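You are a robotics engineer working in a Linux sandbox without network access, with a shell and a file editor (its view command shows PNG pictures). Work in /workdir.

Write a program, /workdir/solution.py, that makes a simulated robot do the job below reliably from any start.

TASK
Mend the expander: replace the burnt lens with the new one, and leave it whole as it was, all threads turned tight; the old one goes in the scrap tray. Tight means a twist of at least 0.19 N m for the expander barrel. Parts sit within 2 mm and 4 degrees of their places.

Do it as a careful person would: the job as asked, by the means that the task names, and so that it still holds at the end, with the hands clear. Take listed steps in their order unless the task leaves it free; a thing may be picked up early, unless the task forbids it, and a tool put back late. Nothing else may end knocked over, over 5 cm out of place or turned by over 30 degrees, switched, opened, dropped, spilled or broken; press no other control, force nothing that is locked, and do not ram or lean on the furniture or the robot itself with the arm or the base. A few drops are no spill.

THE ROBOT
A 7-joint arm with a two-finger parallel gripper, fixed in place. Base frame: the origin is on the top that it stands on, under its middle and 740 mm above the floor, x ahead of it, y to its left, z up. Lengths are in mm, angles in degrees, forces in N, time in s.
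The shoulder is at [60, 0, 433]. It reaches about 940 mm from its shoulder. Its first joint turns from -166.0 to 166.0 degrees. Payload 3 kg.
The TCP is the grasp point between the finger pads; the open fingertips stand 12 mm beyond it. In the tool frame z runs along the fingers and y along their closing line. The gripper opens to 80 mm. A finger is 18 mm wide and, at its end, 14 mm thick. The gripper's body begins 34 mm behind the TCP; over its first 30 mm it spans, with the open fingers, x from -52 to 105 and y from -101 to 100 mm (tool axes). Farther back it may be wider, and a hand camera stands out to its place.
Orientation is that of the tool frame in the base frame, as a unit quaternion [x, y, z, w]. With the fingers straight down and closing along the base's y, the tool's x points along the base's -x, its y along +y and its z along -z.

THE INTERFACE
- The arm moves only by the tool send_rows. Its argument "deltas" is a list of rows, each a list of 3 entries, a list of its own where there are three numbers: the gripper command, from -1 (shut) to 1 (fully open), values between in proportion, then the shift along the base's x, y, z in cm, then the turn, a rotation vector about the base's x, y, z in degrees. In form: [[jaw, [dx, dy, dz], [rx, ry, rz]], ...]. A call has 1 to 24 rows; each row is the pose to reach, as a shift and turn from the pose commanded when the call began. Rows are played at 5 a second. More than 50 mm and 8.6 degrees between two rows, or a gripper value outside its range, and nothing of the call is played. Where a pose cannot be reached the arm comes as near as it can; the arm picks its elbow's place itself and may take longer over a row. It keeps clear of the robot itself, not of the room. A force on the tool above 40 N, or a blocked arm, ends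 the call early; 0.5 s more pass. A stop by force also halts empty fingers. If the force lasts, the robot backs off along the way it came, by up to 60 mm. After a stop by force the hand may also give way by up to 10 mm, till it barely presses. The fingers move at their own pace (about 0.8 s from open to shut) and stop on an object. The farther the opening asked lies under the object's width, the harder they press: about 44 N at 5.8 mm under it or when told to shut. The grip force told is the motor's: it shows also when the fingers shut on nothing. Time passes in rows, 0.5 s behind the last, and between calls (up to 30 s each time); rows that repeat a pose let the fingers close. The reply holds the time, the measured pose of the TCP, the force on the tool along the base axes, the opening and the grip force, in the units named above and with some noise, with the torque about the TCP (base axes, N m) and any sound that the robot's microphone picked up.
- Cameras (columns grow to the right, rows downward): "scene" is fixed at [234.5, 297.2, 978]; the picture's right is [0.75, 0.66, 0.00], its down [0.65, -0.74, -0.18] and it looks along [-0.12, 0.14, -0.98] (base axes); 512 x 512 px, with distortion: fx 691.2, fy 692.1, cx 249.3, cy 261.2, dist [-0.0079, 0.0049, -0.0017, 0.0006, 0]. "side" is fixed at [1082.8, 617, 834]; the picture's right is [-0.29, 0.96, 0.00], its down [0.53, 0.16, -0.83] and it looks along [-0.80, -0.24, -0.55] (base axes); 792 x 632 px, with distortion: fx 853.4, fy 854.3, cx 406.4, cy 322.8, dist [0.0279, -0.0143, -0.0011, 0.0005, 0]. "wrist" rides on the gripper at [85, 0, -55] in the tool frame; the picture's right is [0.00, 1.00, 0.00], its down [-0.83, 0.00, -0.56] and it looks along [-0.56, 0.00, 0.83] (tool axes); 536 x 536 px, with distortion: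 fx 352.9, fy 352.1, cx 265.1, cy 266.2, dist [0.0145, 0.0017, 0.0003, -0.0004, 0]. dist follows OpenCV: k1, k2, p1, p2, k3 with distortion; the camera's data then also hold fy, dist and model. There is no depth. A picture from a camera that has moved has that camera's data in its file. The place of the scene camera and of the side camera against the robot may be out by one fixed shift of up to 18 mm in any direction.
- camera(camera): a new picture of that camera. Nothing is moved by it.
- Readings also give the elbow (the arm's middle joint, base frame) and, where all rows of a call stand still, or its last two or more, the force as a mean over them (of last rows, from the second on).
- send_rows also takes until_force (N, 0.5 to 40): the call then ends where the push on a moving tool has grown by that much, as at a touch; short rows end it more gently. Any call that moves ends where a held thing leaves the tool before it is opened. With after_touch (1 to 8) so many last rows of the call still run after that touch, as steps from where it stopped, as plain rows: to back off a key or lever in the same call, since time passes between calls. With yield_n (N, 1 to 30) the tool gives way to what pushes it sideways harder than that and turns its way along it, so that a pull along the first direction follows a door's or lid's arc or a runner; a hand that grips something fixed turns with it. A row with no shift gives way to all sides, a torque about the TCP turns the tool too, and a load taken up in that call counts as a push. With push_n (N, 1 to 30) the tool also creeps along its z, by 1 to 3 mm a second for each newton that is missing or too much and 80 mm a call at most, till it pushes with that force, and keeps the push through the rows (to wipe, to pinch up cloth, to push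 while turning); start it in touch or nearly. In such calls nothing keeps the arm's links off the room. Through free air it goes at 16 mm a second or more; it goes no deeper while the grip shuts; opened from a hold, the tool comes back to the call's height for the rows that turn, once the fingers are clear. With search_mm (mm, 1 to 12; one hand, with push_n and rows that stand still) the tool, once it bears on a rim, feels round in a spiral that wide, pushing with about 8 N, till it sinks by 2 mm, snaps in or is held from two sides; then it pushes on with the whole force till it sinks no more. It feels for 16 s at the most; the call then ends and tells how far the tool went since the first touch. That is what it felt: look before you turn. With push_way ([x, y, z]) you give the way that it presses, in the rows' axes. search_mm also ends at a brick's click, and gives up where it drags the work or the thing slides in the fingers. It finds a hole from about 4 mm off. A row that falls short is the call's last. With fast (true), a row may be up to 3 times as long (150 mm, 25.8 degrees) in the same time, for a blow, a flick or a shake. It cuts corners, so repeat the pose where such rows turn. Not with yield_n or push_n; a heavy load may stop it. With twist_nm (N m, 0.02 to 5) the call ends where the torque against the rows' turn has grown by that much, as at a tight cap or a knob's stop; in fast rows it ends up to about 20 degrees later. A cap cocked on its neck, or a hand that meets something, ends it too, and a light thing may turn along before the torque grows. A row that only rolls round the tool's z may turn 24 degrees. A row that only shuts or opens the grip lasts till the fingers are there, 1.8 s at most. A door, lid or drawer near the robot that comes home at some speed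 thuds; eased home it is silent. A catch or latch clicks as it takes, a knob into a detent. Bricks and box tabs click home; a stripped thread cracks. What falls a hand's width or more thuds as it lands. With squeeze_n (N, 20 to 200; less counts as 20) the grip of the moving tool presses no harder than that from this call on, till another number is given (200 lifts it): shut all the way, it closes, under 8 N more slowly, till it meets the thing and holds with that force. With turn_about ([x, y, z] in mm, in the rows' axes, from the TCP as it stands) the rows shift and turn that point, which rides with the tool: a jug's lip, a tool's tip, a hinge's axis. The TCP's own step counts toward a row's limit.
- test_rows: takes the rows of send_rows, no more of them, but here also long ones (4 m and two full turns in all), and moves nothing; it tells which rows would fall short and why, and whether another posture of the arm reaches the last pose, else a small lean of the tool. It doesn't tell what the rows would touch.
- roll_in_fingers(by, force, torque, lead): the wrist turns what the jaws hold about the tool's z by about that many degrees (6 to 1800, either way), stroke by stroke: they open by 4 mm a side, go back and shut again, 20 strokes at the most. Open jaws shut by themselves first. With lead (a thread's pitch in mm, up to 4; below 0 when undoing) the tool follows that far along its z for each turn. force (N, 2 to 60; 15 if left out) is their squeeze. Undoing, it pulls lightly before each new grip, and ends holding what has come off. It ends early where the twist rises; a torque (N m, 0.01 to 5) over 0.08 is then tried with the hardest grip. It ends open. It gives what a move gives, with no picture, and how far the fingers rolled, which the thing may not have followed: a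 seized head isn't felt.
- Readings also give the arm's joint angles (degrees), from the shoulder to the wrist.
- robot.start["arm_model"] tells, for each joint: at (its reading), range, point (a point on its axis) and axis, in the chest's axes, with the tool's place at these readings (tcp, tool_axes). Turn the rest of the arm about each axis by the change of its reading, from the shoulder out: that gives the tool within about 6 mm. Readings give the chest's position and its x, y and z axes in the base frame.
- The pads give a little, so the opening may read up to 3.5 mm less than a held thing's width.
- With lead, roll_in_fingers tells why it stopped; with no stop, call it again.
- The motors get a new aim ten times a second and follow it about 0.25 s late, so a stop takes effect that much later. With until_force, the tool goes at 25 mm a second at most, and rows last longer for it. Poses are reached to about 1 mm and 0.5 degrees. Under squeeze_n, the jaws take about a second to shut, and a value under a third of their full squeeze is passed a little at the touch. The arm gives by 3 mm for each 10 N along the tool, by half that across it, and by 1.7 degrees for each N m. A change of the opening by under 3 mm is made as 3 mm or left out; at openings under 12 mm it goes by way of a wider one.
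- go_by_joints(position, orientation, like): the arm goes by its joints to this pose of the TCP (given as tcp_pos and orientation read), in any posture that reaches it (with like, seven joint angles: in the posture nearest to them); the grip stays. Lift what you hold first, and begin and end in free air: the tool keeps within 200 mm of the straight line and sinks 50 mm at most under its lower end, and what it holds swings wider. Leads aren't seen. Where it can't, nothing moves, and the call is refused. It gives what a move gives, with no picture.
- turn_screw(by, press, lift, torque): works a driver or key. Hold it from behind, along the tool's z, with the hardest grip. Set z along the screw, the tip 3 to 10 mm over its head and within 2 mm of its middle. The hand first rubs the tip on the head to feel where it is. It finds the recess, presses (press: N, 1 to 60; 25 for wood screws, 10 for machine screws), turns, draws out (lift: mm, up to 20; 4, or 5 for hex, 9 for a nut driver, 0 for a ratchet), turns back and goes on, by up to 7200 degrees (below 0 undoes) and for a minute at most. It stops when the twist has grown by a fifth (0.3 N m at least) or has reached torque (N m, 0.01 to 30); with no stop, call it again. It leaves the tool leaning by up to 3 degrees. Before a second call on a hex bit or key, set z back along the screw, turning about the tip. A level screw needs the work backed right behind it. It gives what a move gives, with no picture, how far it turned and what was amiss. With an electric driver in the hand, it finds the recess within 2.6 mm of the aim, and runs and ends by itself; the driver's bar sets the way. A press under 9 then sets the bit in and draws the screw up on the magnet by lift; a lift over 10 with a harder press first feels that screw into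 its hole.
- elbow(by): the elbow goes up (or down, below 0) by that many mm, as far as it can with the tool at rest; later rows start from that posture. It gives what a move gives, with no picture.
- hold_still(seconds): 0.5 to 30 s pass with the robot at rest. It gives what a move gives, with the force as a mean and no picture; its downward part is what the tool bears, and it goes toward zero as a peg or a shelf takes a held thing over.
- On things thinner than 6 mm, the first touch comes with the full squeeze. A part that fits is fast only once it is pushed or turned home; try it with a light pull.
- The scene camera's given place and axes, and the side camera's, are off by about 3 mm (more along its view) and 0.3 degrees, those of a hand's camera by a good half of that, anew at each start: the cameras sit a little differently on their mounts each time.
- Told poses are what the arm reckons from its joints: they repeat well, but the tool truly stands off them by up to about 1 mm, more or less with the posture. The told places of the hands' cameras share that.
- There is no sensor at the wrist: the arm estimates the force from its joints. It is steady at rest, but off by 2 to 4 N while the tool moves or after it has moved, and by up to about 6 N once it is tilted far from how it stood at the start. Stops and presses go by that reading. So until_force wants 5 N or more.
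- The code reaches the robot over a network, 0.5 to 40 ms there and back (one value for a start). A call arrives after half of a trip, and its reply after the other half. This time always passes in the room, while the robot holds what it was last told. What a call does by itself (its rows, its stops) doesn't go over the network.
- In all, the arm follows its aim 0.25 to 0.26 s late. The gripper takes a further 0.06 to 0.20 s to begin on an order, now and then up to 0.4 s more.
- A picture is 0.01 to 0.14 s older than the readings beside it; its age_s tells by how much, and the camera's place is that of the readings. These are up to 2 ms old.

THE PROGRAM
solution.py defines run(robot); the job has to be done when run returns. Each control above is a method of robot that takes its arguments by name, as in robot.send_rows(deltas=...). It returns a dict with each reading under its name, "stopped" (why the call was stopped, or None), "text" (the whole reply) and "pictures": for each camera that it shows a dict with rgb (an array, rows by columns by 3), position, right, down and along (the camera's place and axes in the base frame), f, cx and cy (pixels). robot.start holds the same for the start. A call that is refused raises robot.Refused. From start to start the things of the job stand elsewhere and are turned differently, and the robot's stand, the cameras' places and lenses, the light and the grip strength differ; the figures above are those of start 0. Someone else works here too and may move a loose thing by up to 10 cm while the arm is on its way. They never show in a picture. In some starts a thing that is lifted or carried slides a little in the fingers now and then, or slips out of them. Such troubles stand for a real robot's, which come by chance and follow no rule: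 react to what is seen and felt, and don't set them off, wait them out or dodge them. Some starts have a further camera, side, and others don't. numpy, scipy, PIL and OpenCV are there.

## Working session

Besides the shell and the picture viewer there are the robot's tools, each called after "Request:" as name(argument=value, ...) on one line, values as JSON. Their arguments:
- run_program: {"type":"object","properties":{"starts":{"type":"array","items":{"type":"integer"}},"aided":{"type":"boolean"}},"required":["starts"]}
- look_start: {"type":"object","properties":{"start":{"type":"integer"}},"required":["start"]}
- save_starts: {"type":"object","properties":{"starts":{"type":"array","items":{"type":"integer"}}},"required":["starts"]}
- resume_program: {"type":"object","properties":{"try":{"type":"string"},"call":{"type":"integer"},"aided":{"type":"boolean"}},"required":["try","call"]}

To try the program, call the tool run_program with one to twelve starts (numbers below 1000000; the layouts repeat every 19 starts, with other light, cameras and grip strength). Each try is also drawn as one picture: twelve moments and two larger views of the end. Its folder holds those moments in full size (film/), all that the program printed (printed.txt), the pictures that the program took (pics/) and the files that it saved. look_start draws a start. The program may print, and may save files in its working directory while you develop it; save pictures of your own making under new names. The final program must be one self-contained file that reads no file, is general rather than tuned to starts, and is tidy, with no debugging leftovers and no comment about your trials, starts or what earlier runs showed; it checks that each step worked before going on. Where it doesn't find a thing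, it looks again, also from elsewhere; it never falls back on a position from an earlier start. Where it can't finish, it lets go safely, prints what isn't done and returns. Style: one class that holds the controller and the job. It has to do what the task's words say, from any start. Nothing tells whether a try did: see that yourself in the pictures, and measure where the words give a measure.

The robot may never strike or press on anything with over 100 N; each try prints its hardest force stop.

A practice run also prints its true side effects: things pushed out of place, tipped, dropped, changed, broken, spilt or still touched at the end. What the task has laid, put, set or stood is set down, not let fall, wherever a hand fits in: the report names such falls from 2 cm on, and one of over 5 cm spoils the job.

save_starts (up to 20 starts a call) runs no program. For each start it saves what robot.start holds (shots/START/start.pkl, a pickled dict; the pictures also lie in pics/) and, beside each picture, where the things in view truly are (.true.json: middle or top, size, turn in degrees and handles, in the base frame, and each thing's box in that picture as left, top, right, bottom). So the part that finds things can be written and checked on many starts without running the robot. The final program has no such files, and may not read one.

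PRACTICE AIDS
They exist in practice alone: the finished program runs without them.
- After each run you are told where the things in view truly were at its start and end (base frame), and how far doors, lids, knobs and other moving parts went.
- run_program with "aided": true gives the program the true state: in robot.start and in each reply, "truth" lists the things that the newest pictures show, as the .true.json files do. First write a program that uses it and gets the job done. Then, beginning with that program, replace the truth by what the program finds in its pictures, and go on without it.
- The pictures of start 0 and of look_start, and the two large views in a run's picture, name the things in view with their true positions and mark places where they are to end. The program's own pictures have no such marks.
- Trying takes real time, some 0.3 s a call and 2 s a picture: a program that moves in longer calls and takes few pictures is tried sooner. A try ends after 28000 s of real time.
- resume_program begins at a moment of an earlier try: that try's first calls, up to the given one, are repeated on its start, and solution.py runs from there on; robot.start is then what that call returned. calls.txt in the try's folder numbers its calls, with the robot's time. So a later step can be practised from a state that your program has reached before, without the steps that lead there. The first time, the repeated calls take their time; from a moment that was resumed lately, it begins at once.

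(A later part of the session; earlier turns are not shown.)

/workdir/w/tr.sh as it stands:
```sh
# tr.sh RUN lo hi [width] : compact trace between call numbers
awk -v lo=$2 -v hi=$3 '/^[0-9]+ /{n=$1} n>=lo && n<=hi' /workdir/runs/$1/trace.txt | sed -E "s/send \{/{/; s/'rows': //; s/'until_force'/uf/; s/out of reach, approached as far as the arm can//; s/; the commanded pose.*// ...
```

Request:
run_program(starts=[1,2,4,7,9,12,44,45], aided=true)

```text
start 1: the program ran to its end; ended at 340 s after 254 calls; force stops 20, the hardest at 51 N; side effects: none; picture: runs/029_start1/film.png
truly, at the start (base frame, mm): new lens middle [30.0, -475.0, 9.0], turned 64.0 degrees; output lens middle [97.0, -280.0, 83.0], turned -90.0 degrees; pressure ring middle [97.0, -280.0, 95.0], turned -90.0 degrees; expander barrel middle [97.0, -280.0, 69.0], turned -90.0 degrees; exp scrap top [163.0, -451.0, 4.0], turned -103.0 degrees; scrap tray middle [163.0, -451.0, 13.0], turned -103.0 degrees; slotted post middle [207.0, -635.0, 55.0], turned -92.0 degrees; guard roof middle [62.0, -670.0, 16.0], turned -90.0 degrees; beam dump middle [207.0, -725.0, 18.0], turned -90.0 degrees
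truly, at the end (base frame, mm): new lens middle [96.0, -280.0, 46.0], turned 65.0 degrees; output lens middle [97.0, -280.0, 83.0], turned 165.0 degrees; pressure ring middle [97.0, -280.0, 95.0], turned 165.0 degrees; expander barrel middle [97.0, -280.0, 73.0], turned -123.0 degrees; exp scrap top [163.0, -451.0, 4.0], turned -103.0 degrees; scrap tray middle [163.0, -451.0, 13.0], turned -103.0 degrees; expander leaflet middle [396.0, -194.0, 133.0], turned -93.0 degrees; slotted post middle [207.0, -635.0, 55.0], turned -92.0 degrees; guard roof middle [62.0, -670.0, 16.0], turned -90.0 degrees
e force on the tool passed its limit at 40 N (the readings are from af []
  ! 193 go_b [97.4, -280.2, 93.8] the force on the tool passed its limit at 40 N (the readings are from after the stop); the []
  ! 198 send [97.1, -280.2, 94.9] stopped in row 2: the force on the tool passed its limit at 40 N (the readings are from af []
  ! 199 go_b [97.2, -280.2, 94.7] the force on the tool passed its limit at 40 N (the readings are from after the stop); the []
Taking stock: the barrel does not stand where it was put.
  ! 227 send [97.1, -280.5, 92.7] stopped in row 2: the force on the tool passed its limit at 40 N (the readings are from af []
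  ! 228 go_b [96.3, -281.6, 93.0] the force on the tool passed its limit at 42 N (the readings are from after the stop); the []
  ! 233 send [96.4, -281.9, 93.8] stopped in row 2: the force on the tool passed its limit at 40 N (the readings are from af []
  ! 234 go_b [94.3, -284.2, 94.3] the force on the tool passed its limit at 50 N (the readings are from after the stop); the []
  ! 239 send [94.7, -284.2, 100.2] stopped in row 3: the force on the tool passed its limit at 40 N (the readings are from af []
  ! 240 go_b [93.5, -285.9, 100.4] the force on the tool passed its limit at 40 N (the readings are from after the stop); the []
  ! 242 send [93.5, -285.6, 101.8] stopped in row 3: the force on the tool passed its limit at 51 N (the readings are from af []
  ! 243 go_b [93.4, -286.0, 102.0] the force on the tool passed its limit at 40 N (the readings are from after the stop); the []
  ! 245 send [93.3, -286.2, 106.7] stopped in row 3: the force on the tool passed its limit at 40 N (the readings are from af []
  ! 246 go_b [93.0, -287.1, 106.8] the force on the tool passed its limit at 44 N (the readings are from after the stop); the []
Stopped: the hand has no room for the barrel.
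  ! 248 send [92.8, -287.2, 110.7] stopped in row 3: the force on the tool passed its limit at 42 N (the readings are from af []
  ! 249 go_b [99.8, -277.9, 115.3] the force on the tool passed its limit at 40 N (the readings are from after the stop); the []
  ! 251 send [100.0, -276.8, 123.9] stopped in row 3: the force on the tool passed its limit at 40 N (the readings are from af []
  ! 252 go_b [100.0, -277.8, 124.0] the force on the tool passed its limit at 40 N (the readings are from after the stop); the []
While withdrawing: the barrel has slipped out of the fingers.
Not done: the expander is not whole; the barrel has not been tightened.

start 2: the program ran to its end; ended at 591 s after 501 calls; force stops 63, the hardest at 70 N; side effects: none; picture: runs/029_start2/film.png
truly, at the start (base frame, mm): new lens middle [262.0, -25.0, 9.0], turned 94.0 degrees; output lens middle [280.0, 47.0, 83.0], turned 0.0 degrees; pressure ring middle [280.0, 47.0, 95.0], turned 0.0 degrees; expander barrel middle [280.0, 47.0, 69.0], turned 0.0 degrees; exp scrap top [495.0, 92.0, 4.0], turned -2.0 degrees; scrap tray middle [495.0, 92.0, 13.0], turned -2.0 degrees; slotted post middle [635.0, 157.0, 55.0], turned -2.0 degrees; guard roof middle [670.0, 12.0, 16.0], turned 0.0 degrees; beam dump middle [725.0, 157.0, 18.0], turned 0.0 degrees
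truly, at the end (base frame, mm): new lens middle [280.0, 47.0, 46.0], turned 94.0 degrees; output lens middle [280.0, 47.0, 83.0], turned -1.0 degrees; pressure ring middle [280.0, 47.0, 95.0], turned -1.0 degrees; expander barrel middle [280.0, 47.0, 73.0], turned -28.0 degrees; burnt lens middle [496.0, 92.0, 13.0], turned -57.0 degrees; exp scrap top [495.0, 92.0, 4.0], turned -2.0 degrees; scrap tray middle [495.0, 92.0, 13.0], turned -2.0 degrees; expander leaflet middle [165.0, 327.0, 133.0], turned -12.0 degrees; slotted post middle [635.0, 157.0, 55.0], turned -2.0 degrees; guard roof middle [670.0, 12.0, 16.0], turned 0.0 degrees
 46.4, 95.9] stopped in row 2: the force on the tool passed its limit at 57 N (the readings are from af []
  ! 440 go_b [287.8, 44.0, 95.5] the force on the tool passed its limit at 48 N (the readings are from after the stop); the []
  ! 441 go_b [290.4, 43.6, 95.6] the force on the tool passed its limit at 40 N (the readings are from after the stop); the []
  ! 446 send [290.7, 43.1, 96.8] stopped in row 2: the force on the tool passed its limit at 40 N (the readings are from af []
  ! 447 go_b [291.2, 43.2, 97.0] the force on the tool passed its limit at 40 N (the readings are from after the stop); the []
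  ! 448 go_b [299.4, 40.3, 97.2] the force on the tool passed its limit at 40 N (the readings are from after the stop); the []
Taking stock: the barrel does not stand where it was put.
  ! 476 send [279.6, 46.7, 92.5] stopped in row 2: the force on the tool passed its limit at 44 N (the readings are from af []
  ! 477 go_b [280.2, 46.6, 92.6] the force on the tool passed its limit at 40 N (the readings are from after the stop); the []
  ! 482 send [280.0, 46.6, 93.3] stopped in row 2: the force on the tool passed its limit at 40 N (the readings are from af []
  ! 483 go_b [280.0, 46.6, 93.2] the force on the tool passed its limit at 47 N (the readings are from after the stop); the []
  ! 485 go_b [280.4, 46.5, 93.1] the force on the tool passed its limit at 58 N (the readings are from after the stop); the []
  ! 487 go_b [280.3, 46.4, 93.1] the force on the tool passed its limit at 45 N (the readings are from after the stop); the []
  ! 489 go_b [280.8, 46.5, 92.9] the force on the tool passed its limit at 55 N (the readings are from after the stop); the []
Stopped: it found no way there; nothing moved.
  ! 491 send [280.5, 46.4, 94.1] stopped in row 2: the force on the tool passed its limit at 40 N (the readings are from af []
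  ! 492 go_b [281.5, 46.3, 94.1] the force on the tool passed its limit at 58 N (the readings are from after the stop); the []
  ! 494 go_b [282.7, 45.9, 93.7] the force on the tool passed its limit at 63 N (the readings are from after the stop); the []
  ! 496 go_b [283.3, 45.6, 93.6] the force on the tool passed its limit at 58 N (the readings are from after the stop); the []
  ! 498 go_b [283.5, 45.6, 93.6] the force on the tool passed its limit at 43 N (the readings are from after the stop); the []
While withdrawing: it found no way there; nothing moved.
Not done: the expander is not whole; the barrel has not been tightened.

start 4: the program ran to its end; ended at 373 s after 264 calls; force stops 1, the hardest at 40 N; side effects: none; picture: runs/029_start4/film.png
truly, at the start (base frame, mm): new lens middle [180.0, -280.0, 9.0], turned 153.0 degrees; output lens middle [97.0, -280.0, 83.0], turned -90.0 degrees; pressure ring middle [97.0, -280.0, 95.0], turned -90.0 degrees; expander barrel middle [97.0, -280.0, 69.0], turned -90.0 degrees; exp scrap top [175.0, -489.0, 4.0], turned -88.0 degrees; scrap tray middle [175.0, -489.0, 13.0], turned -88.0 degrees; slotted post middle [207.0, -635.0, 55.0], turned -92.0 degrees; expander leaflet middle [364.0, -250.0, 133.0], turned -95.0 degrees
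truly, at the end (base frame, mm): new lens middle [37.0, -261.0, 21.0], turned 92.0 degrees; spacer tube middle [17.0, -262.0, 21.0], turned -86.0 degrees; output lens middle [-59.0, -267.0, 9.0], turned -81.0 degrees; pressure ring middle [-114.0, -270.0, 8.0], turned -73.0 degrees; expander barrel middle [-28.0, -195.0, 39.0], turned -98.0 degrees; burnt lens middle [175.0, -492.0, 13.0], turned -152.0 degrees; exp scrap top [175.0, -489.0, 4.0], turned -88.0 degrees; expander leaflet middle [364.0, -250.0, 133.0], turned -95.0 degrees; scrap tray middle [175.0, -489.0, 13.0], turned -88.0 degrees; slotted post middle [207.0, -635.0, 55.0], turned -92.0 degrees
  ! 192 send [97.3, -280.0, 93.6] stopped in row 2: the force on the tool passed its limit at 40 N (the readings are from af []
Taking stock: the spacer could not be taken where it was.
Stopped: not found standing upright: new lens, spacer.
Not done: the new lens is not fitted; the expander is not whole; the barrel has not been tightened.

start 7: the program ran to its end; ended at 453 s after 297 calls; force stops 7, the hardest at 48 N; side effects: none; picture: runs/029_start7/film.png
truly, at the start (base frame, mm): new lens middle [347.0, -17.0, 9.0], turned 150.0 degrees; output lens middle [280.0, 97.0, 83.0], turned 0.0 degrees; pressure ring middle [280.0, 97.0, 95.0], turned 0.0 degrees; expander barrel middle [280.0, 97.0, 69.0], turned 0.0 degrees; exp scrap top [419.0, 124.0, 4.0], turned 118.0 degrees; scrap tray middle [419.0, 124.0, 13.0], turned 118.0 degrees; slotted post middle [635.0, 207.0, 55.0], turned -2.0 degrees; expander leaflet middle [304.0, 388.0, 133.0], turned 1.0 degrees; guard roof middle [670.0, 62.0, 16.0], turned 0.0 degrees; beam dump middle [725.0, 207.0, 18.0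], turned 0.0 degrees
truly, at the end (base frame, mm): new lens middle [292.0, 45.0, 21.0], turned 177.0 degrees; spacer tube middle [291.0, 26.0, 21.0], turned 177.0 degrees; output lens middle [291.0, 7.0, 21.0], turned 175.0 degrees; pressure ring middle [290.0, -6.0, 21.0], turned 172.0 degrees; expander barrel middle [275.0, -51.0, 46.0], turned -90.0 degrees; burnt lens middle [421.0, 123.0, 13.0], turned -41.0 degrees; exp scrap top [419.0, 124.0, 4.0], turned 118.0 degrees; scrap tray middle [419.0, 124.0, 13.0], turned 118.0 degrees; slotted post middle [635.0, 207.0, 55.0], turned -2.0 degrees
  ! 132 send [347.3, -16.1, 135.0] stopped in row 6: the held thing left the tool; the commanded pose is now the measured one ['heard: thud']
Taking stock: the new lens has slipped out of the fingers.
  ! 220 send [279.7, 96.9, 93.4] stopped in row 3: the force on the tool passed its limit at 48 N (the readings are from af []
  ! 221 go_b [279.9, 95.6, 93.6] the force on the tool passed its limit at 41 N (the readings are from after the stop); the []
  ! 226 send [280.2, 95.5, 94.5] stopped in row 2: the force on the tool passed its limit at 42 N (the readings are from af []
  ! 227 go_b [281.1, 93.5, 95.0] the force on the tool passed its limit at 45 N (the readings are from after the stop); the []
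  ! 232 send [281.0, 93.5, 96.1] stopped in row 2: the force on the tool passed its limit at 45 N (the readings are from af []
  ! 233 go_b [281.2, 93.0, 96.2] the force on the tool passed its limit at 40 N (the readings are from after the stop); the []
Taking stock: the barrel does not stand where it was put.
  ! 261 send [279.2, 97.6, 92.5] stopped in row 2: the force on the tool passed its limit at 41 N (the readings are from af []
Taking stock: the barrel does not stand where it was put.
Stopped: not found standing upright: new lens, output lens, pressure ring, spacer.
Not done: the new lens is not fitted; the expander is not whole; the barrel has not been tightened.

start 9: the program ran to its end; ended at 186 s after 103 calls; force stops 0; side effects: exp front on the floor; exp ring on the floor; picture: runs/029_start9/film.png
truly, at the start (base frame, mm): new lens middle [261.0, 327.0, 9.0], turned 105.0 degrees; output lens middle [94.0, 302.0, 83.0], turned 45.0 degrees; pressure ring middle [94.0, 302.0, 95.0], turned 45.0 degrees; expander barrel middle [94.0, 302.0, 69.0], turned 45.0 degrees; exp scrap top [178.0, 454.0, 4.0], turned 27.0 degrees; guard roof middle [394.0, 553.0, 16.0], turned 45.0 degrees; scrap tray middle [178.0, 454.0, 13.0], turned 27.0 degrees; slotted post middle [267.0, 631.0, 55.0], turned 43.0 degrees; knurled nut middle [569.0, 586.0, 15.0], turned 45.0 degrees
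truly, at the end (base frame, mm): new lens middle [269.0, 326.0, 9.0], turned 105.0 degrees; spacer tube middle [226.0, 328.0, 21.0], turned 172.0 degrees; pressure ring middle [1350.0, -303.0, -719.0], turned -25.0 degrees; expander barrel middle [221.0, 195.0, 27.0], turned -55.0 degrees; burnt lens middle [229.0, 346.0, 21.0], turned 172.0 degrees; exp scrap top [178.0, 454.0, 4.0], turned 27.0 degrees; expander leaflet middle [-140.0, 460.0, 133.0], turned 42.0 degrees; scrap tray middle [178.0, 454.0, 13.0], turned 27.0 degrees
  ! 68 send [94.1, 301.9, 118.9]  r as the arm can: row 2 (row 2: joint 7 at its end (1 is at the shoulder); short by 16.0 mm and 0.0 degrees)']
  ! 69 go_b [223.7, 188.1, 169.6]  ['heard: thud, thud, thud']
Taking stock: the barrel does not stand where it was put.
Stopped: not found standing upright: barrel, burnt lens, output lens, pressure ring, spacer.
Not done: the burnt lens is not in the scrap tray; the new lens is not fitted; the expander is not whole; the barrel has not been tightened.

start 12: the program ran to its end; ended at 419 s after 321 calls; force stops 18, the hardest at 44 N; side effects: none; picture: runs/029_start12/film.png
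truly, at the start (base frame, mm): new lens middle [49.0, 349.0, 9.0], turned -9.0 degrees; output lens middle [153.0, 330.0, 83.0], turned 90.0 degrees; pressure ring middle [153.0, 330.0, 95.0], turned 90.0 degrees; expander barrel middle [153.0, 330.0, 69.0], turned 90.0 degrees; exp scrap top [129.0, 543.0, 4.0], turned 88.0 degrees; scrap tray middle [129.0, 543.0, 13.0], turned 88.0 degrees; slotted post middle [43.0, 685.0, 55.0], turned 88.0 degrees; guard roof middle [188.0, 720.0, 16.0], turned 90.0 degrees; expander leaflet middle [-131.0, 447.0, 133.0], turned 99.0 degrees
truly, at the end (base frame, mm): new lens middle [100.0, 318.0, 35.0], turned -94.0 degrees; output lens middle [64.0, 312.0, 29.0], turned 103.0 degrees; pressure ring middle [53.0, 310.0, 27.0], turned 103.0 degrees; expander barrel middle [78.0, 314.0, 33.0], turned 86.0 degrees; burnt lens middle [129.0, 543.0, 13.0], turned 120.0 degrees; exp scrap top [129.0, 543.0, 4.0], turned 88.0 degrees; expander leaflet middle [-131.0, 447.0, 133.0], turned 99.0 degrees; scrap tray middle [129.0, 543.0, 13.0], turned 88.0 degrees
ssed its limit at 44 N (the readings are from after the stop); the []
  ! 191 send [155.4, 329.7, 102.4] stopped in row 3: the force on the tool passed its limit at 40 N (the readings are from af []
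  ! 192 go_b [157.4, 329.5, 102.5] the force on the tool passed its limit at 40 N (the readings are from after the stop); the []
Taking stock: the barrel does not stand where it was put.
  ! 220 send [152.7, 330.0, 93.6] stopped in row 2: the force on the tool passed its limit at 40 N (the readings are from af []
  ! 221 go_b [158.1, 329.3, 94.6] the force on the tool passed its limit at 44 N (the readings are from after the stop); the []
  ! 226 send [158.4, 329.1, 99.1] stopped in row 3: the force on the tool passed its limit at 40 N (the readings are from af []
  ! 227 go_b [196.4, 333.8, 115.1] the held thing left the tool; the commanded pose is now the measured one []
Taking stock: the barrel has slipped out of the fingers.
  ! 250 send [152.3, 330.1, 94.5] stopped in row 2: the force on the tool passed its limit at 40 N (the readings are from af []
  ! 251 go_b [158.8, 329.2, 95.9] the force on the tool passed its limit at 40 N (the readings are from after the stop); the []
  ! 256 send [158.8, 328.9, 98.4] stopped in row 2: the force on the tool passed its limit at 40 N (the readings are from af []
  ! 257 go_b [188.3, 318.4, 110.3] the held thing left the tool; the commanded pose is now the measured one []
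Taking stock: the barrel has slipped out of the fingers.
  ! 280 send [153.0, 329.7, 94.6] stopped in row 2: the force on the tool passed its limit at 40 N (the readings are from af []
  ! 281 go_b [154.4, 329.7, 94.9] the force on the tool passed its limit at 40 N (the readings are from after the stop); the []
  ! 286 send [154.7, 329.7, 99.4] stopped in row 3: the force on the tool passed its limit at 40 N (the readings are from af []
  ! 287 go_b [157.3, 329.4, 99.1] the force on the tool passed its limit at 40 N (the readings are from after the stop); the []
  ! 292 send [157.5, 329.3, 105.2] stopped in row 3: the force on the tool passed its limit at 40 N (the readings are from af []
  ! 293 go_b [171.3, 329.7, 106.1] the force on the tool passed its limit at 41 N (the readings are from after the stop); the []
Taking stock: the barrel has slipped out of the fingers.
Stopped: not found standing upright: new lens, output lens, pressure ring, spacer.
Not done: the new lens is not fitted; the expander is not whole; the barrel has not been tightened.

start 44: the program ran to its end; ended at 809 s after 570 calls; force stops 0; side effects: none; picture: runs/029_start44/film.png
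truly, at the start (base frame, mm): new lens middle [4.0, -293.0, 9.0], turned 114.0 degrees; output lens middle [97.0, -280.0, 83.0], turned -90.0 degrees; pressure ring middle [97.0, -280.0, 95.0], turned -90.0 degrees; expander barrel middle [97.0, -280.0, 69.0], turned -90.0 degrees; exp scrap top [118.0, -437.0, 4.0], turned 117.0 degrees; scrap tray middle [118.0, -437.0, 13.0], turned 117.0 degrees; guard roof middle [62.0, -670.0, 16.0], turned -90.0 degrees; slotted post middle [207.0, -635.0, 55.0], turned -92.0 degrees
truly, at the end (base frame, mm): new lens middle [97.0, -280.0, 46.0], turned 114.0 degrees; spacer tube middle [-17.0, -443.0, 15.0], turned -115.0 degrees; output lens middle [-17.0, -440.0, 36.0], turned -112.0 degrees; pressure ring middle [-17.0, -442.0, 48.0], turned -112.0 degrees; expander barrel middle [-88.0, -196.0, 39.0], turned -101.0 degrees; burnt lens middle [118.0, -438.0, 13.0], turned -114.0 degrees; exp scrap top [118.0, -437.0, 4.0], turned 117.0 degrees; scrap tray middle [118.0, -437.0, 13.0], turned 117.0 degrees; guard roof middle [62.0, -670.0, 16.0], turned -90.0 degrees; slotted post middle [207.0, -635.0, 55.0], turned -92.0 degrees; beam dump middle [207.0, -725.0, 18.0], turned -90.0 degrees; knurled nut middle [-38.0, -817.0, 15.0], turned -90.0 degrees; expander leaflet middle [384.0, -355.0, 133.0], turned -93.0 degrees; knurled nut middle [-38.0, -859.0, 15.0], turned -90.0 degrees
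  ! 150 send [-14.4, -432.9, 98.5] stopped in row 4: the held thing left the tool; the commanded pose is now the measured one []
Taking stock: the spacer has slipped out of the fingers.
Taking stock: the spacer could not be taken where it was.
Taking stock: the spacer could not be taken where it was.
Taking stock: the spacer could not be taken where it was.
Taking stock: the spacer could not be taken where it was.
Taking stock: the spacer could not be taken where it was.
Taking stock: the spacer could not be taken where it was.
Taking stock: the spacer could not be taken where it was.
Taking stock: the spacer could not be taken where it was.
Taking stock: the spacer could not be taken where it was.
Taking stock: the spacer could not be taken where it was.
Taking stock: the spacer could not be taken where it was.
Stopped: there were too many mishaps.
Not done: the expander is not whole; the barrel has not been tightened.

start 45: the program ran to its end; ended at 779 s after 553 calls; force stops 27, the hardest at 79 N; side effects: none; picture: runs/029_start45/film.png
truly, at the start (base frame, mm): new lens middle [347.0, -17.0, 9.0], turned 150.0 degrees; output lens middle [280.0, 97.0, 83.0], turned 0.0 degrees; pressure ring middle [280.0, 97.0, 95.0], turned 0.0 degrees; expander barrel middle [280.0, 97.0, 69.0], turned 0.0 degrees; exp scrap top [419.0, 124.0, 4.0], turned 118.0 degrees; scrap tray middle [419.0, 124.0, 13.0], turned 118.0 degrees; guard roof middle [670.0, 62.0, 16.0], turned 0.0 degrees; slotted post middle [635.0, 207.0, 55.0], turned -2.0 degrees
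truly, at the end (base frame, mm): new lens middle [519.0, -73.0, 21.0], turned -36.0 degrees; spacer tube middle [522.0, -43.0, 21.0], turned 146.0 degrees; output lens middle [367.0, 97.0, 21.0], turned 115.0 degrees; pressure ring middle [378.0, 102.0, 21.0], turned -65.0 degrees; expander barrel middle [464.0, -16.0, 39.0], turned -104.0 degrees; burnt lens middle [428.0, 126.0, 13.0], turned -40.0 degrees; exp scrap top [429.0, 128.0, 4.0], turned 115.0 degrees; expander leaflet middle [304.0, 388.0, 133.0], turned 1.0 degrees; scrap tray middle [429.0, 128.0, 13.0], turned 115.0 degrees; slotted post middle [635.0, 207.0, 55.0], turned -2.0 degrees
, 92.7, 96.3] stopped in row 2: the force on the tool passed its limit at 40 N (the readings are from af []
  ! 401 go_b [281.7, 88.7, 97.1] the force on the tool passed its limit at 40 N (the readings are from after the stop); the []
  ! 406 send [281.7, 88.4, 98.6] stopped in row 2: the force on the tool passed its limit at 40 N (the readings are from af []
  ! 407 go_b [285.5, 79.0, 100.1] the force on the tool passed its limit at 40 N (the readings are from after the stop); the []
Taking stock: the barrel has slipped out of the fingers.
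  ! 433 send [278.9, 96.7, 95.1] stopped in row 3: the force on the tool passed its limit at 41 N (the readings are from af []
  ! 434 go_b [280.6, 91.4, 96.0] the force on the tool passed its limit at 40 N (the readings are from after the stop); the []
  ! 439 send [280.7, 91.4, 96.6] stopped in row 2: the force on the tool passed its limit at 40 N (the readings are from af []
  ! 440 go_b [282.7, 85.8, 97.8] the force on the tool passed its limit at 40 N (the readings are from after the stop); the []
  ! 445 send [283.1, 85.5, 100.8] stopped in row 2: the force on the tool passed its limit at 40 N (the readings are from af []
  ! 446 go_b [283.1, 85.7, 100.9] the force on the tool passed its limit at 52 N (the readings are from after the stop); the []
  ! 447 go_b [285.8, 88.1, 101.0] the force on the tool passed its limit at 46 N (the readings are from after the stop); the []
Taking stock: the barrel does not stand where it was put.
  ! 475 send [278.7, 96.9, 93.8] stopped in row 2: the force on the tool passed its limit at 40 N (the readings are from af []
  ! 476 go_b [278.6, 97.2, 93.8] the force on the tool passed its limit at 47 N (the readings are from after the stop); the []
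  ! 477 go_b [278.4, 98.2, 93.8] the force on the tool passed its limit at 54 N (the readings are from after the stop); the []
  ! 482 send [278.7, 97.8, 95.6] stopped in row 2: the force on the tool passed its limit at 40 N (the readings are from af []
  ! 483 go_b [278.7, 97.7, 95.7] the force on the tool passed its limit at 45 N (the readings are from after the stop); the []
  ! 484 go_b [278.6, 97.2, 97.0] the force on the tool passed its limit at 52 N (the readings are from after the stop); the []
Taking stock: the spacer could not be taken where it was.
Stopped: not found standing upright: new lens, output lens, pressure ring, spacer.
Not done: the new lens is not fitted; the expander is not whole; the barrel has not been tightened.
```

```bash
cd /workdir; sh w/tr.sh 029_start9 60 69 250; sh w/tr.sh 029_start44 149 200 200 | grep -v "go_b\|camera \[\]" | head -40; sh w/tr.sh 029_start7 130 136 200
```

```text
60 {(9,-1.0,[0.0,0.0,0.0],[0.4,-0.3,169.9])} R158 t103.1 p[94.3,302.6,90.7] yaw 176.2 tilt 0.3 F[-1.8,8.6,-14.2] w53.0 35.4 q[72,26,-4,154,-91,-2,-196]  
61 {uf: 9,(5,-1.0,[0.0,0.0,7.0])} R159 t103.8 p[94.3,302.7,90.6] yaw 176.2 tilt 0.2 F[-3.8,12.7,-14.5] w53.0 35.8 q[72,26,-4,154,-90,-2,-197] stopped in row 1: FORCE
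  # pull 80.37 -0.1 True [ 94.29 302.47]
62 {(2,np.float64(0.62),[0.0,0.0,0.0])} R162 t105.3 p[94.3,302.8,90.5] yaw 176.3 tilt 0.2 F[1.8,-1.5,-1.5] w64.8 0.0 q[72,26,-4,153,-92,-2,-196]  
63 {(9,np.float64(0.62),[0.0,0.0,0.0],[-0.3,0.4,-170.3])} R164 t107.7 p[94.6,302.6,90.6] yaw 5.4 tilt 0.3 F[-0.2,-0.9,-0.5] w64.8 0.1 q[60,26,5,154,-93,2,-26]  
64 {(1,np.float64(0.62),[-0.3,-0.1,0.7])} R164 t108.4 p[93.9,302.0,91.7] yaw 6.5 tilt 0.1 F[1.7,-1.4,-0.4] w64.8 0.0 q[60,25,5,154,-91,2,-29]  
65 {'squeeze_n': 40,(2,-1.0,[0.0,0.0,0.0])} R167 t110.5 p[93.8,302.4,91.5] yaw 6.5 tilt 0.1 F[-2.4,1.2,-2.1] w53.8 37.3 q[60,25,5,154,-91,2,-29]  
66 {(9,-1.0,[0.0,0.0,0.0],[0.3,0.0,169.5])} R172 t112.9 p[94.6,302.4,91.5] yaw 175.8 tilt 0.3 F[5.9,-1.6,3.0] w53.8 37.4 q[68,25,-1,154,-92,0,-195]  
67 {uf: 9,(5,-1.0,[0.0,0.0,7.0])} R174 t114.5 p[94.5,302.3,97.9] yaw 175.8 tilt 0.3 F[1.3,-1.2,-4.1] w53.8 37.0 q[67,23,-1,156,-86,0,-203]  
  # pull -88.85 6.4 False [ 94.29 302.47]
68 {(4,-1.0,[0.0,0.0,71.6])} R180 t116.1 p[94.1,301.9,118.9] yaw 176.1 tilt 0.4 F[1.2,-1.2,-1.6] w53.8 36.8 q[16,27,45,159,-87,18,-209]  [': row 2 (row 2: joint 7 at its end (1 is at the shoulder); short by 16.0 mm and 0.0 degrees)']
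69 go_b {} R199 t121.2 p[223.7,188.1,169.6] yaw 37.1 tilt 0.2 F[-0.9,-2.2,-2.5] w53.8 37.0 q[78,14,-39,153,-146,-17,-29]  ['heard: thud,thud,thud']
149 {'squeeze_n': 40,(2,-1.0,[0.0,0.0,0.0])} R399 t239.3 p[-14.9,-433.4,25.4] yaw -100.5 tilt 0.5 F[-1.2,0.5,1.0] w41.5 41.2 q[-100,41,0,139,-1,0,-178]  
150 {(6,-1.0,[0.0,0.0,112.0])} R402 t240.6 p[-14.4,-432.9,98.5] yaw -100.5 tilt 0.3 F[-0.1,0.4,-0.7] w0.0 28.8 q[-100,27,0,145,1,7,-180] stopped in row 4: the held thing left the tool
  # MISHAP the spacer has slipped out of the fingers
151 {(2,np.float64(0.25),[0.0,0.0,0.0])} R403 t241.9 p[-14.3,-432.6,98.2] yaw -100.5 tilt 0.5 F[-0.1,-1.2,1.4] w50.5 0.1 q[-100,27,0,145,0,7,-180]  
152 {(2,np.float64(0.25),[0.0,0.0,36.8])} R404 t242.9 p[-14.6,-432.7,135.5] yaw -100.5 tilt 0.5 F[0.0,1.2,-0.1] w50.5 0.0 q[-100,20,0,147,0,11,-179]  
153 camera [('spacer tube',[-17.0,-443.0,15.0],0),('output lens',[-17.0,-440.0,36.0],10),('pressure ring',[-17.0,-442.0,48.0],10),('knurled nut',[-38.0,-817.0,15.0],0),('knurled nut',[-38.0,-859.0,15.
  # identified ('spacer','output lens','pressure ring') [ -15.04 -440.41    0.  ]
154 {(1,np.float64(0.25),[0.0,0.0,5.5])} R408 t245.6 p[-14.5,-432.5,140.7] yaw -100.5 tilt 0.5 F[0.1,-0.1,-1.4] w50.5 0.1 q[-100,19,0,147,0,12,-179]  
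157 {(2,np.float64(0.25),[0.4,-0.2,44.9])} R412 t251.4 p[97.4,-280.1,186.2] yaw -76.6 tilt 0.3 F[0.3,-1.3,-0.7] w50.5 0.0 q[-51,15,-37,146,-155,-22,-34]  
159 {(11,np.float64(0.25),[-0.0,0.0,-45.2],[-0.1,-0.3,-84.8])} R415 t254.9 p[97.8,-280.5,140.4] yaw -161.1 tilt 0.4 F[-0.1,1.1,1.4] w50.5 0.1 q[-48,25,-46,152,-117,-20,8]  
161 {(11,np.float64(0.25),[-0.4,0.4,0.6],[-0.3,-0.2,84.7])} R419 t258.4 p[97.6,-280.0,140.8] yaw -76.2 tilt 0.4 F[-1.1,0.3,1.3] w50.5 0.1 q[-66,21,-25,147,-143,-15,-49]  
163 {(11,np.float64(0.25),[-0.2,-0.1,0.2],[0.1,0.4,84.8])} R423 t262.0 p[97.2,-280.2,141.1] yaw 8.7 tilt 0.3 F[-0.9,0.6,0.3] w50.5 0.1 q[-66,21,-24,146,-146,-16,-130]  
  # seated new lens [ 1.08 -0.3 ] 0.93
  # stock ('new lens',) {('barrel',): array([ -88.39,-195.6 ,   0.  ]),('burnt lens',): array([ 120.04,-436.16,   4.  ]),('spacer','output lens','pressure ring'): array([ -15.04,-440.41,   0.  ])}
165 {(2,0.35,[0.0,0.0,0.0])} R427 t264.1 p[97.0,-280.0,141.4] yaw 8.4 tilt 0.3 F[-1.0,0.7,0.4] w54.5 0.1 q[-66,21,-24,146,-146,-16,-129]  
168 test_rows {(8,0.35,[-0.0,0.4,-112.2])} every row is in reach
169 camera [('knurled nut',[-38.0,-817.0,15.0],0),('knurled nut',[-38.0,-859.0,15.0],0)]
170 {uf: 10,(3,0.35,[0.1,0.9,-53.2])} R435 t272.5 p[-15.0,-440.0,82.1] yaw -100.4 tilt 0.3 F[-0.6,0.3,1.4] w54.5 0.1 q[-100,31,0,142,-1,6,-178]  
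171 camera [('knurled nut',[-38.0,-817.0,15.0],0),('knurled nut',[-38.0,-859.0,15.0],0),('nut board',[-38.0,-880.0,8.0],0)]
  # inspect spacer [ -14.86 -439.88    0.  ] [ 0.01 -0.15  0.  ] 0.32
172 {(3,0.35,[0.0,0.0,52.9])} R438 t274.7 p[-14.8,-439.3,134.1] yaw -100.4 tilt 0.3 F[-0.7,-0.3,-1.5] w54.5 0.1 q[-101,21,1,145,-2,13,-177]  
174 test_rows {(8,0.35,[0.0,-0.2,-111.4])} every row is in reach
175 camera [('knurled nut',[-38.0,-817.0,15.0],0),('knurled nut',[-38.0,-859.0,15.0],0)]
176 {uf: 10,(3,0.35,[0.0,-0.3,-52.4])} R443 t279.1 p[-15.0,-440.0,82.8] yaw -100.4 tilt 0.3 F[-0.6,-1.2,1.9] w54.5 0.1 q[-100,30,0,142,-3,6,-176]  
177 camera [('knurled nut',[-38.0,-817.0,15.0],0),('knurled nut',[-38.0,-859.0,15.0],0)]
  # inspect spacer [ -14.88 -440.      0.  ] [-0.24  0.41  0.  ] 0.25
178 {(3,0.35,[0.0,0.0,52.2])} R447 t281.1 p[-15.1,-439.5,134.4] yaw -100.4 tilt 0.3 F[-0.2,-0.5,0.9] w54.5 0.0 q[-101,21,1,145,-3,12,-176]  
180 test_rows {(8,0.35,[0.2,-0.3,-111.3])} every row is in reach
181 camera [('knurled nut',[-38.0,-817.0,15.0],0),('knurled nut',[-38.0,-859.0,15.0],0)]
182 {uf: 10,(3,0.35,[0.0,0.2,-52.3])} R452 t285.4 p[-15.1,-439.9,83.1] yaw -100.4 tilt 0.3 F[-0.7,-0.3,1.5] w54.5 0.0 q[-100,30,0,142,-1,6,-178]  
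183 camera [('knurled nut',[-38.0,-817.0,15.0],0),('knurled nut',[-38.0,-859.0,15.0],0)]
  # inspect spacer [ -15.07 -439.55    0.  ] [ 0.36 -0.54  0.  ] 0.33
184 {(3,0.35,[0.0,0.0,51.9])} R455 t287.4 p[-14.1,-439.4,134.8] yaw -100.4 tilt 0.2 F[-1.0,-0.2,-2.2] w54.5 0.1 q[-101,21,1,145,-2,13,-177]  
186 test_rows {(8,0.35,[0.1,-0.5,-111.4])} every row is in reach
187 camera [('knurled nut',[-38.0,-817.0,15.0],0),('knurled nut',[-38.0,-859.0,15.0],0)]
188 {uf: 10,(3,0.35,[0.1,-1.0,-52.4])} R461 t291.9 p[-14.7,-440.3,82.9] yaw -100.4 tilt 0.3 F[-0.4,0.2,1.6] w54.5 0.0 q[-100,30,0,142,-3,6,-176]  
189 camera [('knurled nut',[-38.0,-817.0,15.0],0),('knurled nut',[-38.0,-859.0,15.0],0)]
  # inspect spacer [ -15.08 -439.97    0.  ] [-0.04 -0.09  0.  ] 0.43
  # MISHAP the spacer could not be taken where it was
190 {(3,0.35,[0.0,0.0,52.1])} R464 t294.1 p[-15.0,-440.5,134.6] yaw -100.4 tilt 0.2 F[-0.8,0.6,-0.3] w54.5 0.0 q[-101,21,1,145,-3,12,-176]  
130 {uf: 8,(3,0.35,[-0.3,0.6,-5.3])} R347 t210.6 p[346.5,-16.7,18.2] yaw -0.3 tilt 0.3 F[1.1,-0.2,0.1] w53.0 0.1 q[-14,42,0,138,-143,0,-49]  
131 {'squeeze_n': 40,(2,-1.0,[0.0,0.0,0.0])} R349 t211.7 p[346.5,-16.8,18.2] yaw -0.3 tilt 0.3 F[0.9,0.1,0.5] w40.9 37.6 q[-14,42,0,138,-143,0,-49]  
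132 {(6,-1.0,[0.0,0.0,116.8])} R352 t213.7 p[347.3,-16.1,135.0] yaw -0.3 tilt 0.2 F[0.5,1.1,-0.4] w31.0 0.0 q[12,23,-24,146,-142,-15,-46] stopped in row 6: the held thing left the tool
  # MISHAP the new lens has slipped out of the fingers
133 {(2,np.float64(0.25),[0.0,0.0,0.0])} R353 t215.4 p[347.3,-16.1,134.9] yaw -0.3 tilt 0.2 F[0.6,1.1,-0.4] w50.2 0.1 q[12,23,-24,146,-142,-15,-46]  
134 camera [('new lens',[330.0,-53.0,9.0],0)]
  # identified ('new lens',) [329.97 -53.03   0.  ]
135 {(1,np.float64(0.25),[0.0,0.0,6.1])} R356 t217.2 p[347.0,-16.0,141.0] yaw -0.3 tilt 0.2 F[0.8,0.9,-0.7] w50.2 0.1 q[14,22,-26,146,-143,-16,-45]  
136 go_b {} R357 t218.5 p[279.1,97.4,140.6] yaw 26.2 tilt 0.3 F[0.3,0.3,-0.5] w50.2 0.0 q[35,17,-21,154,-146,-11,-44]  
```

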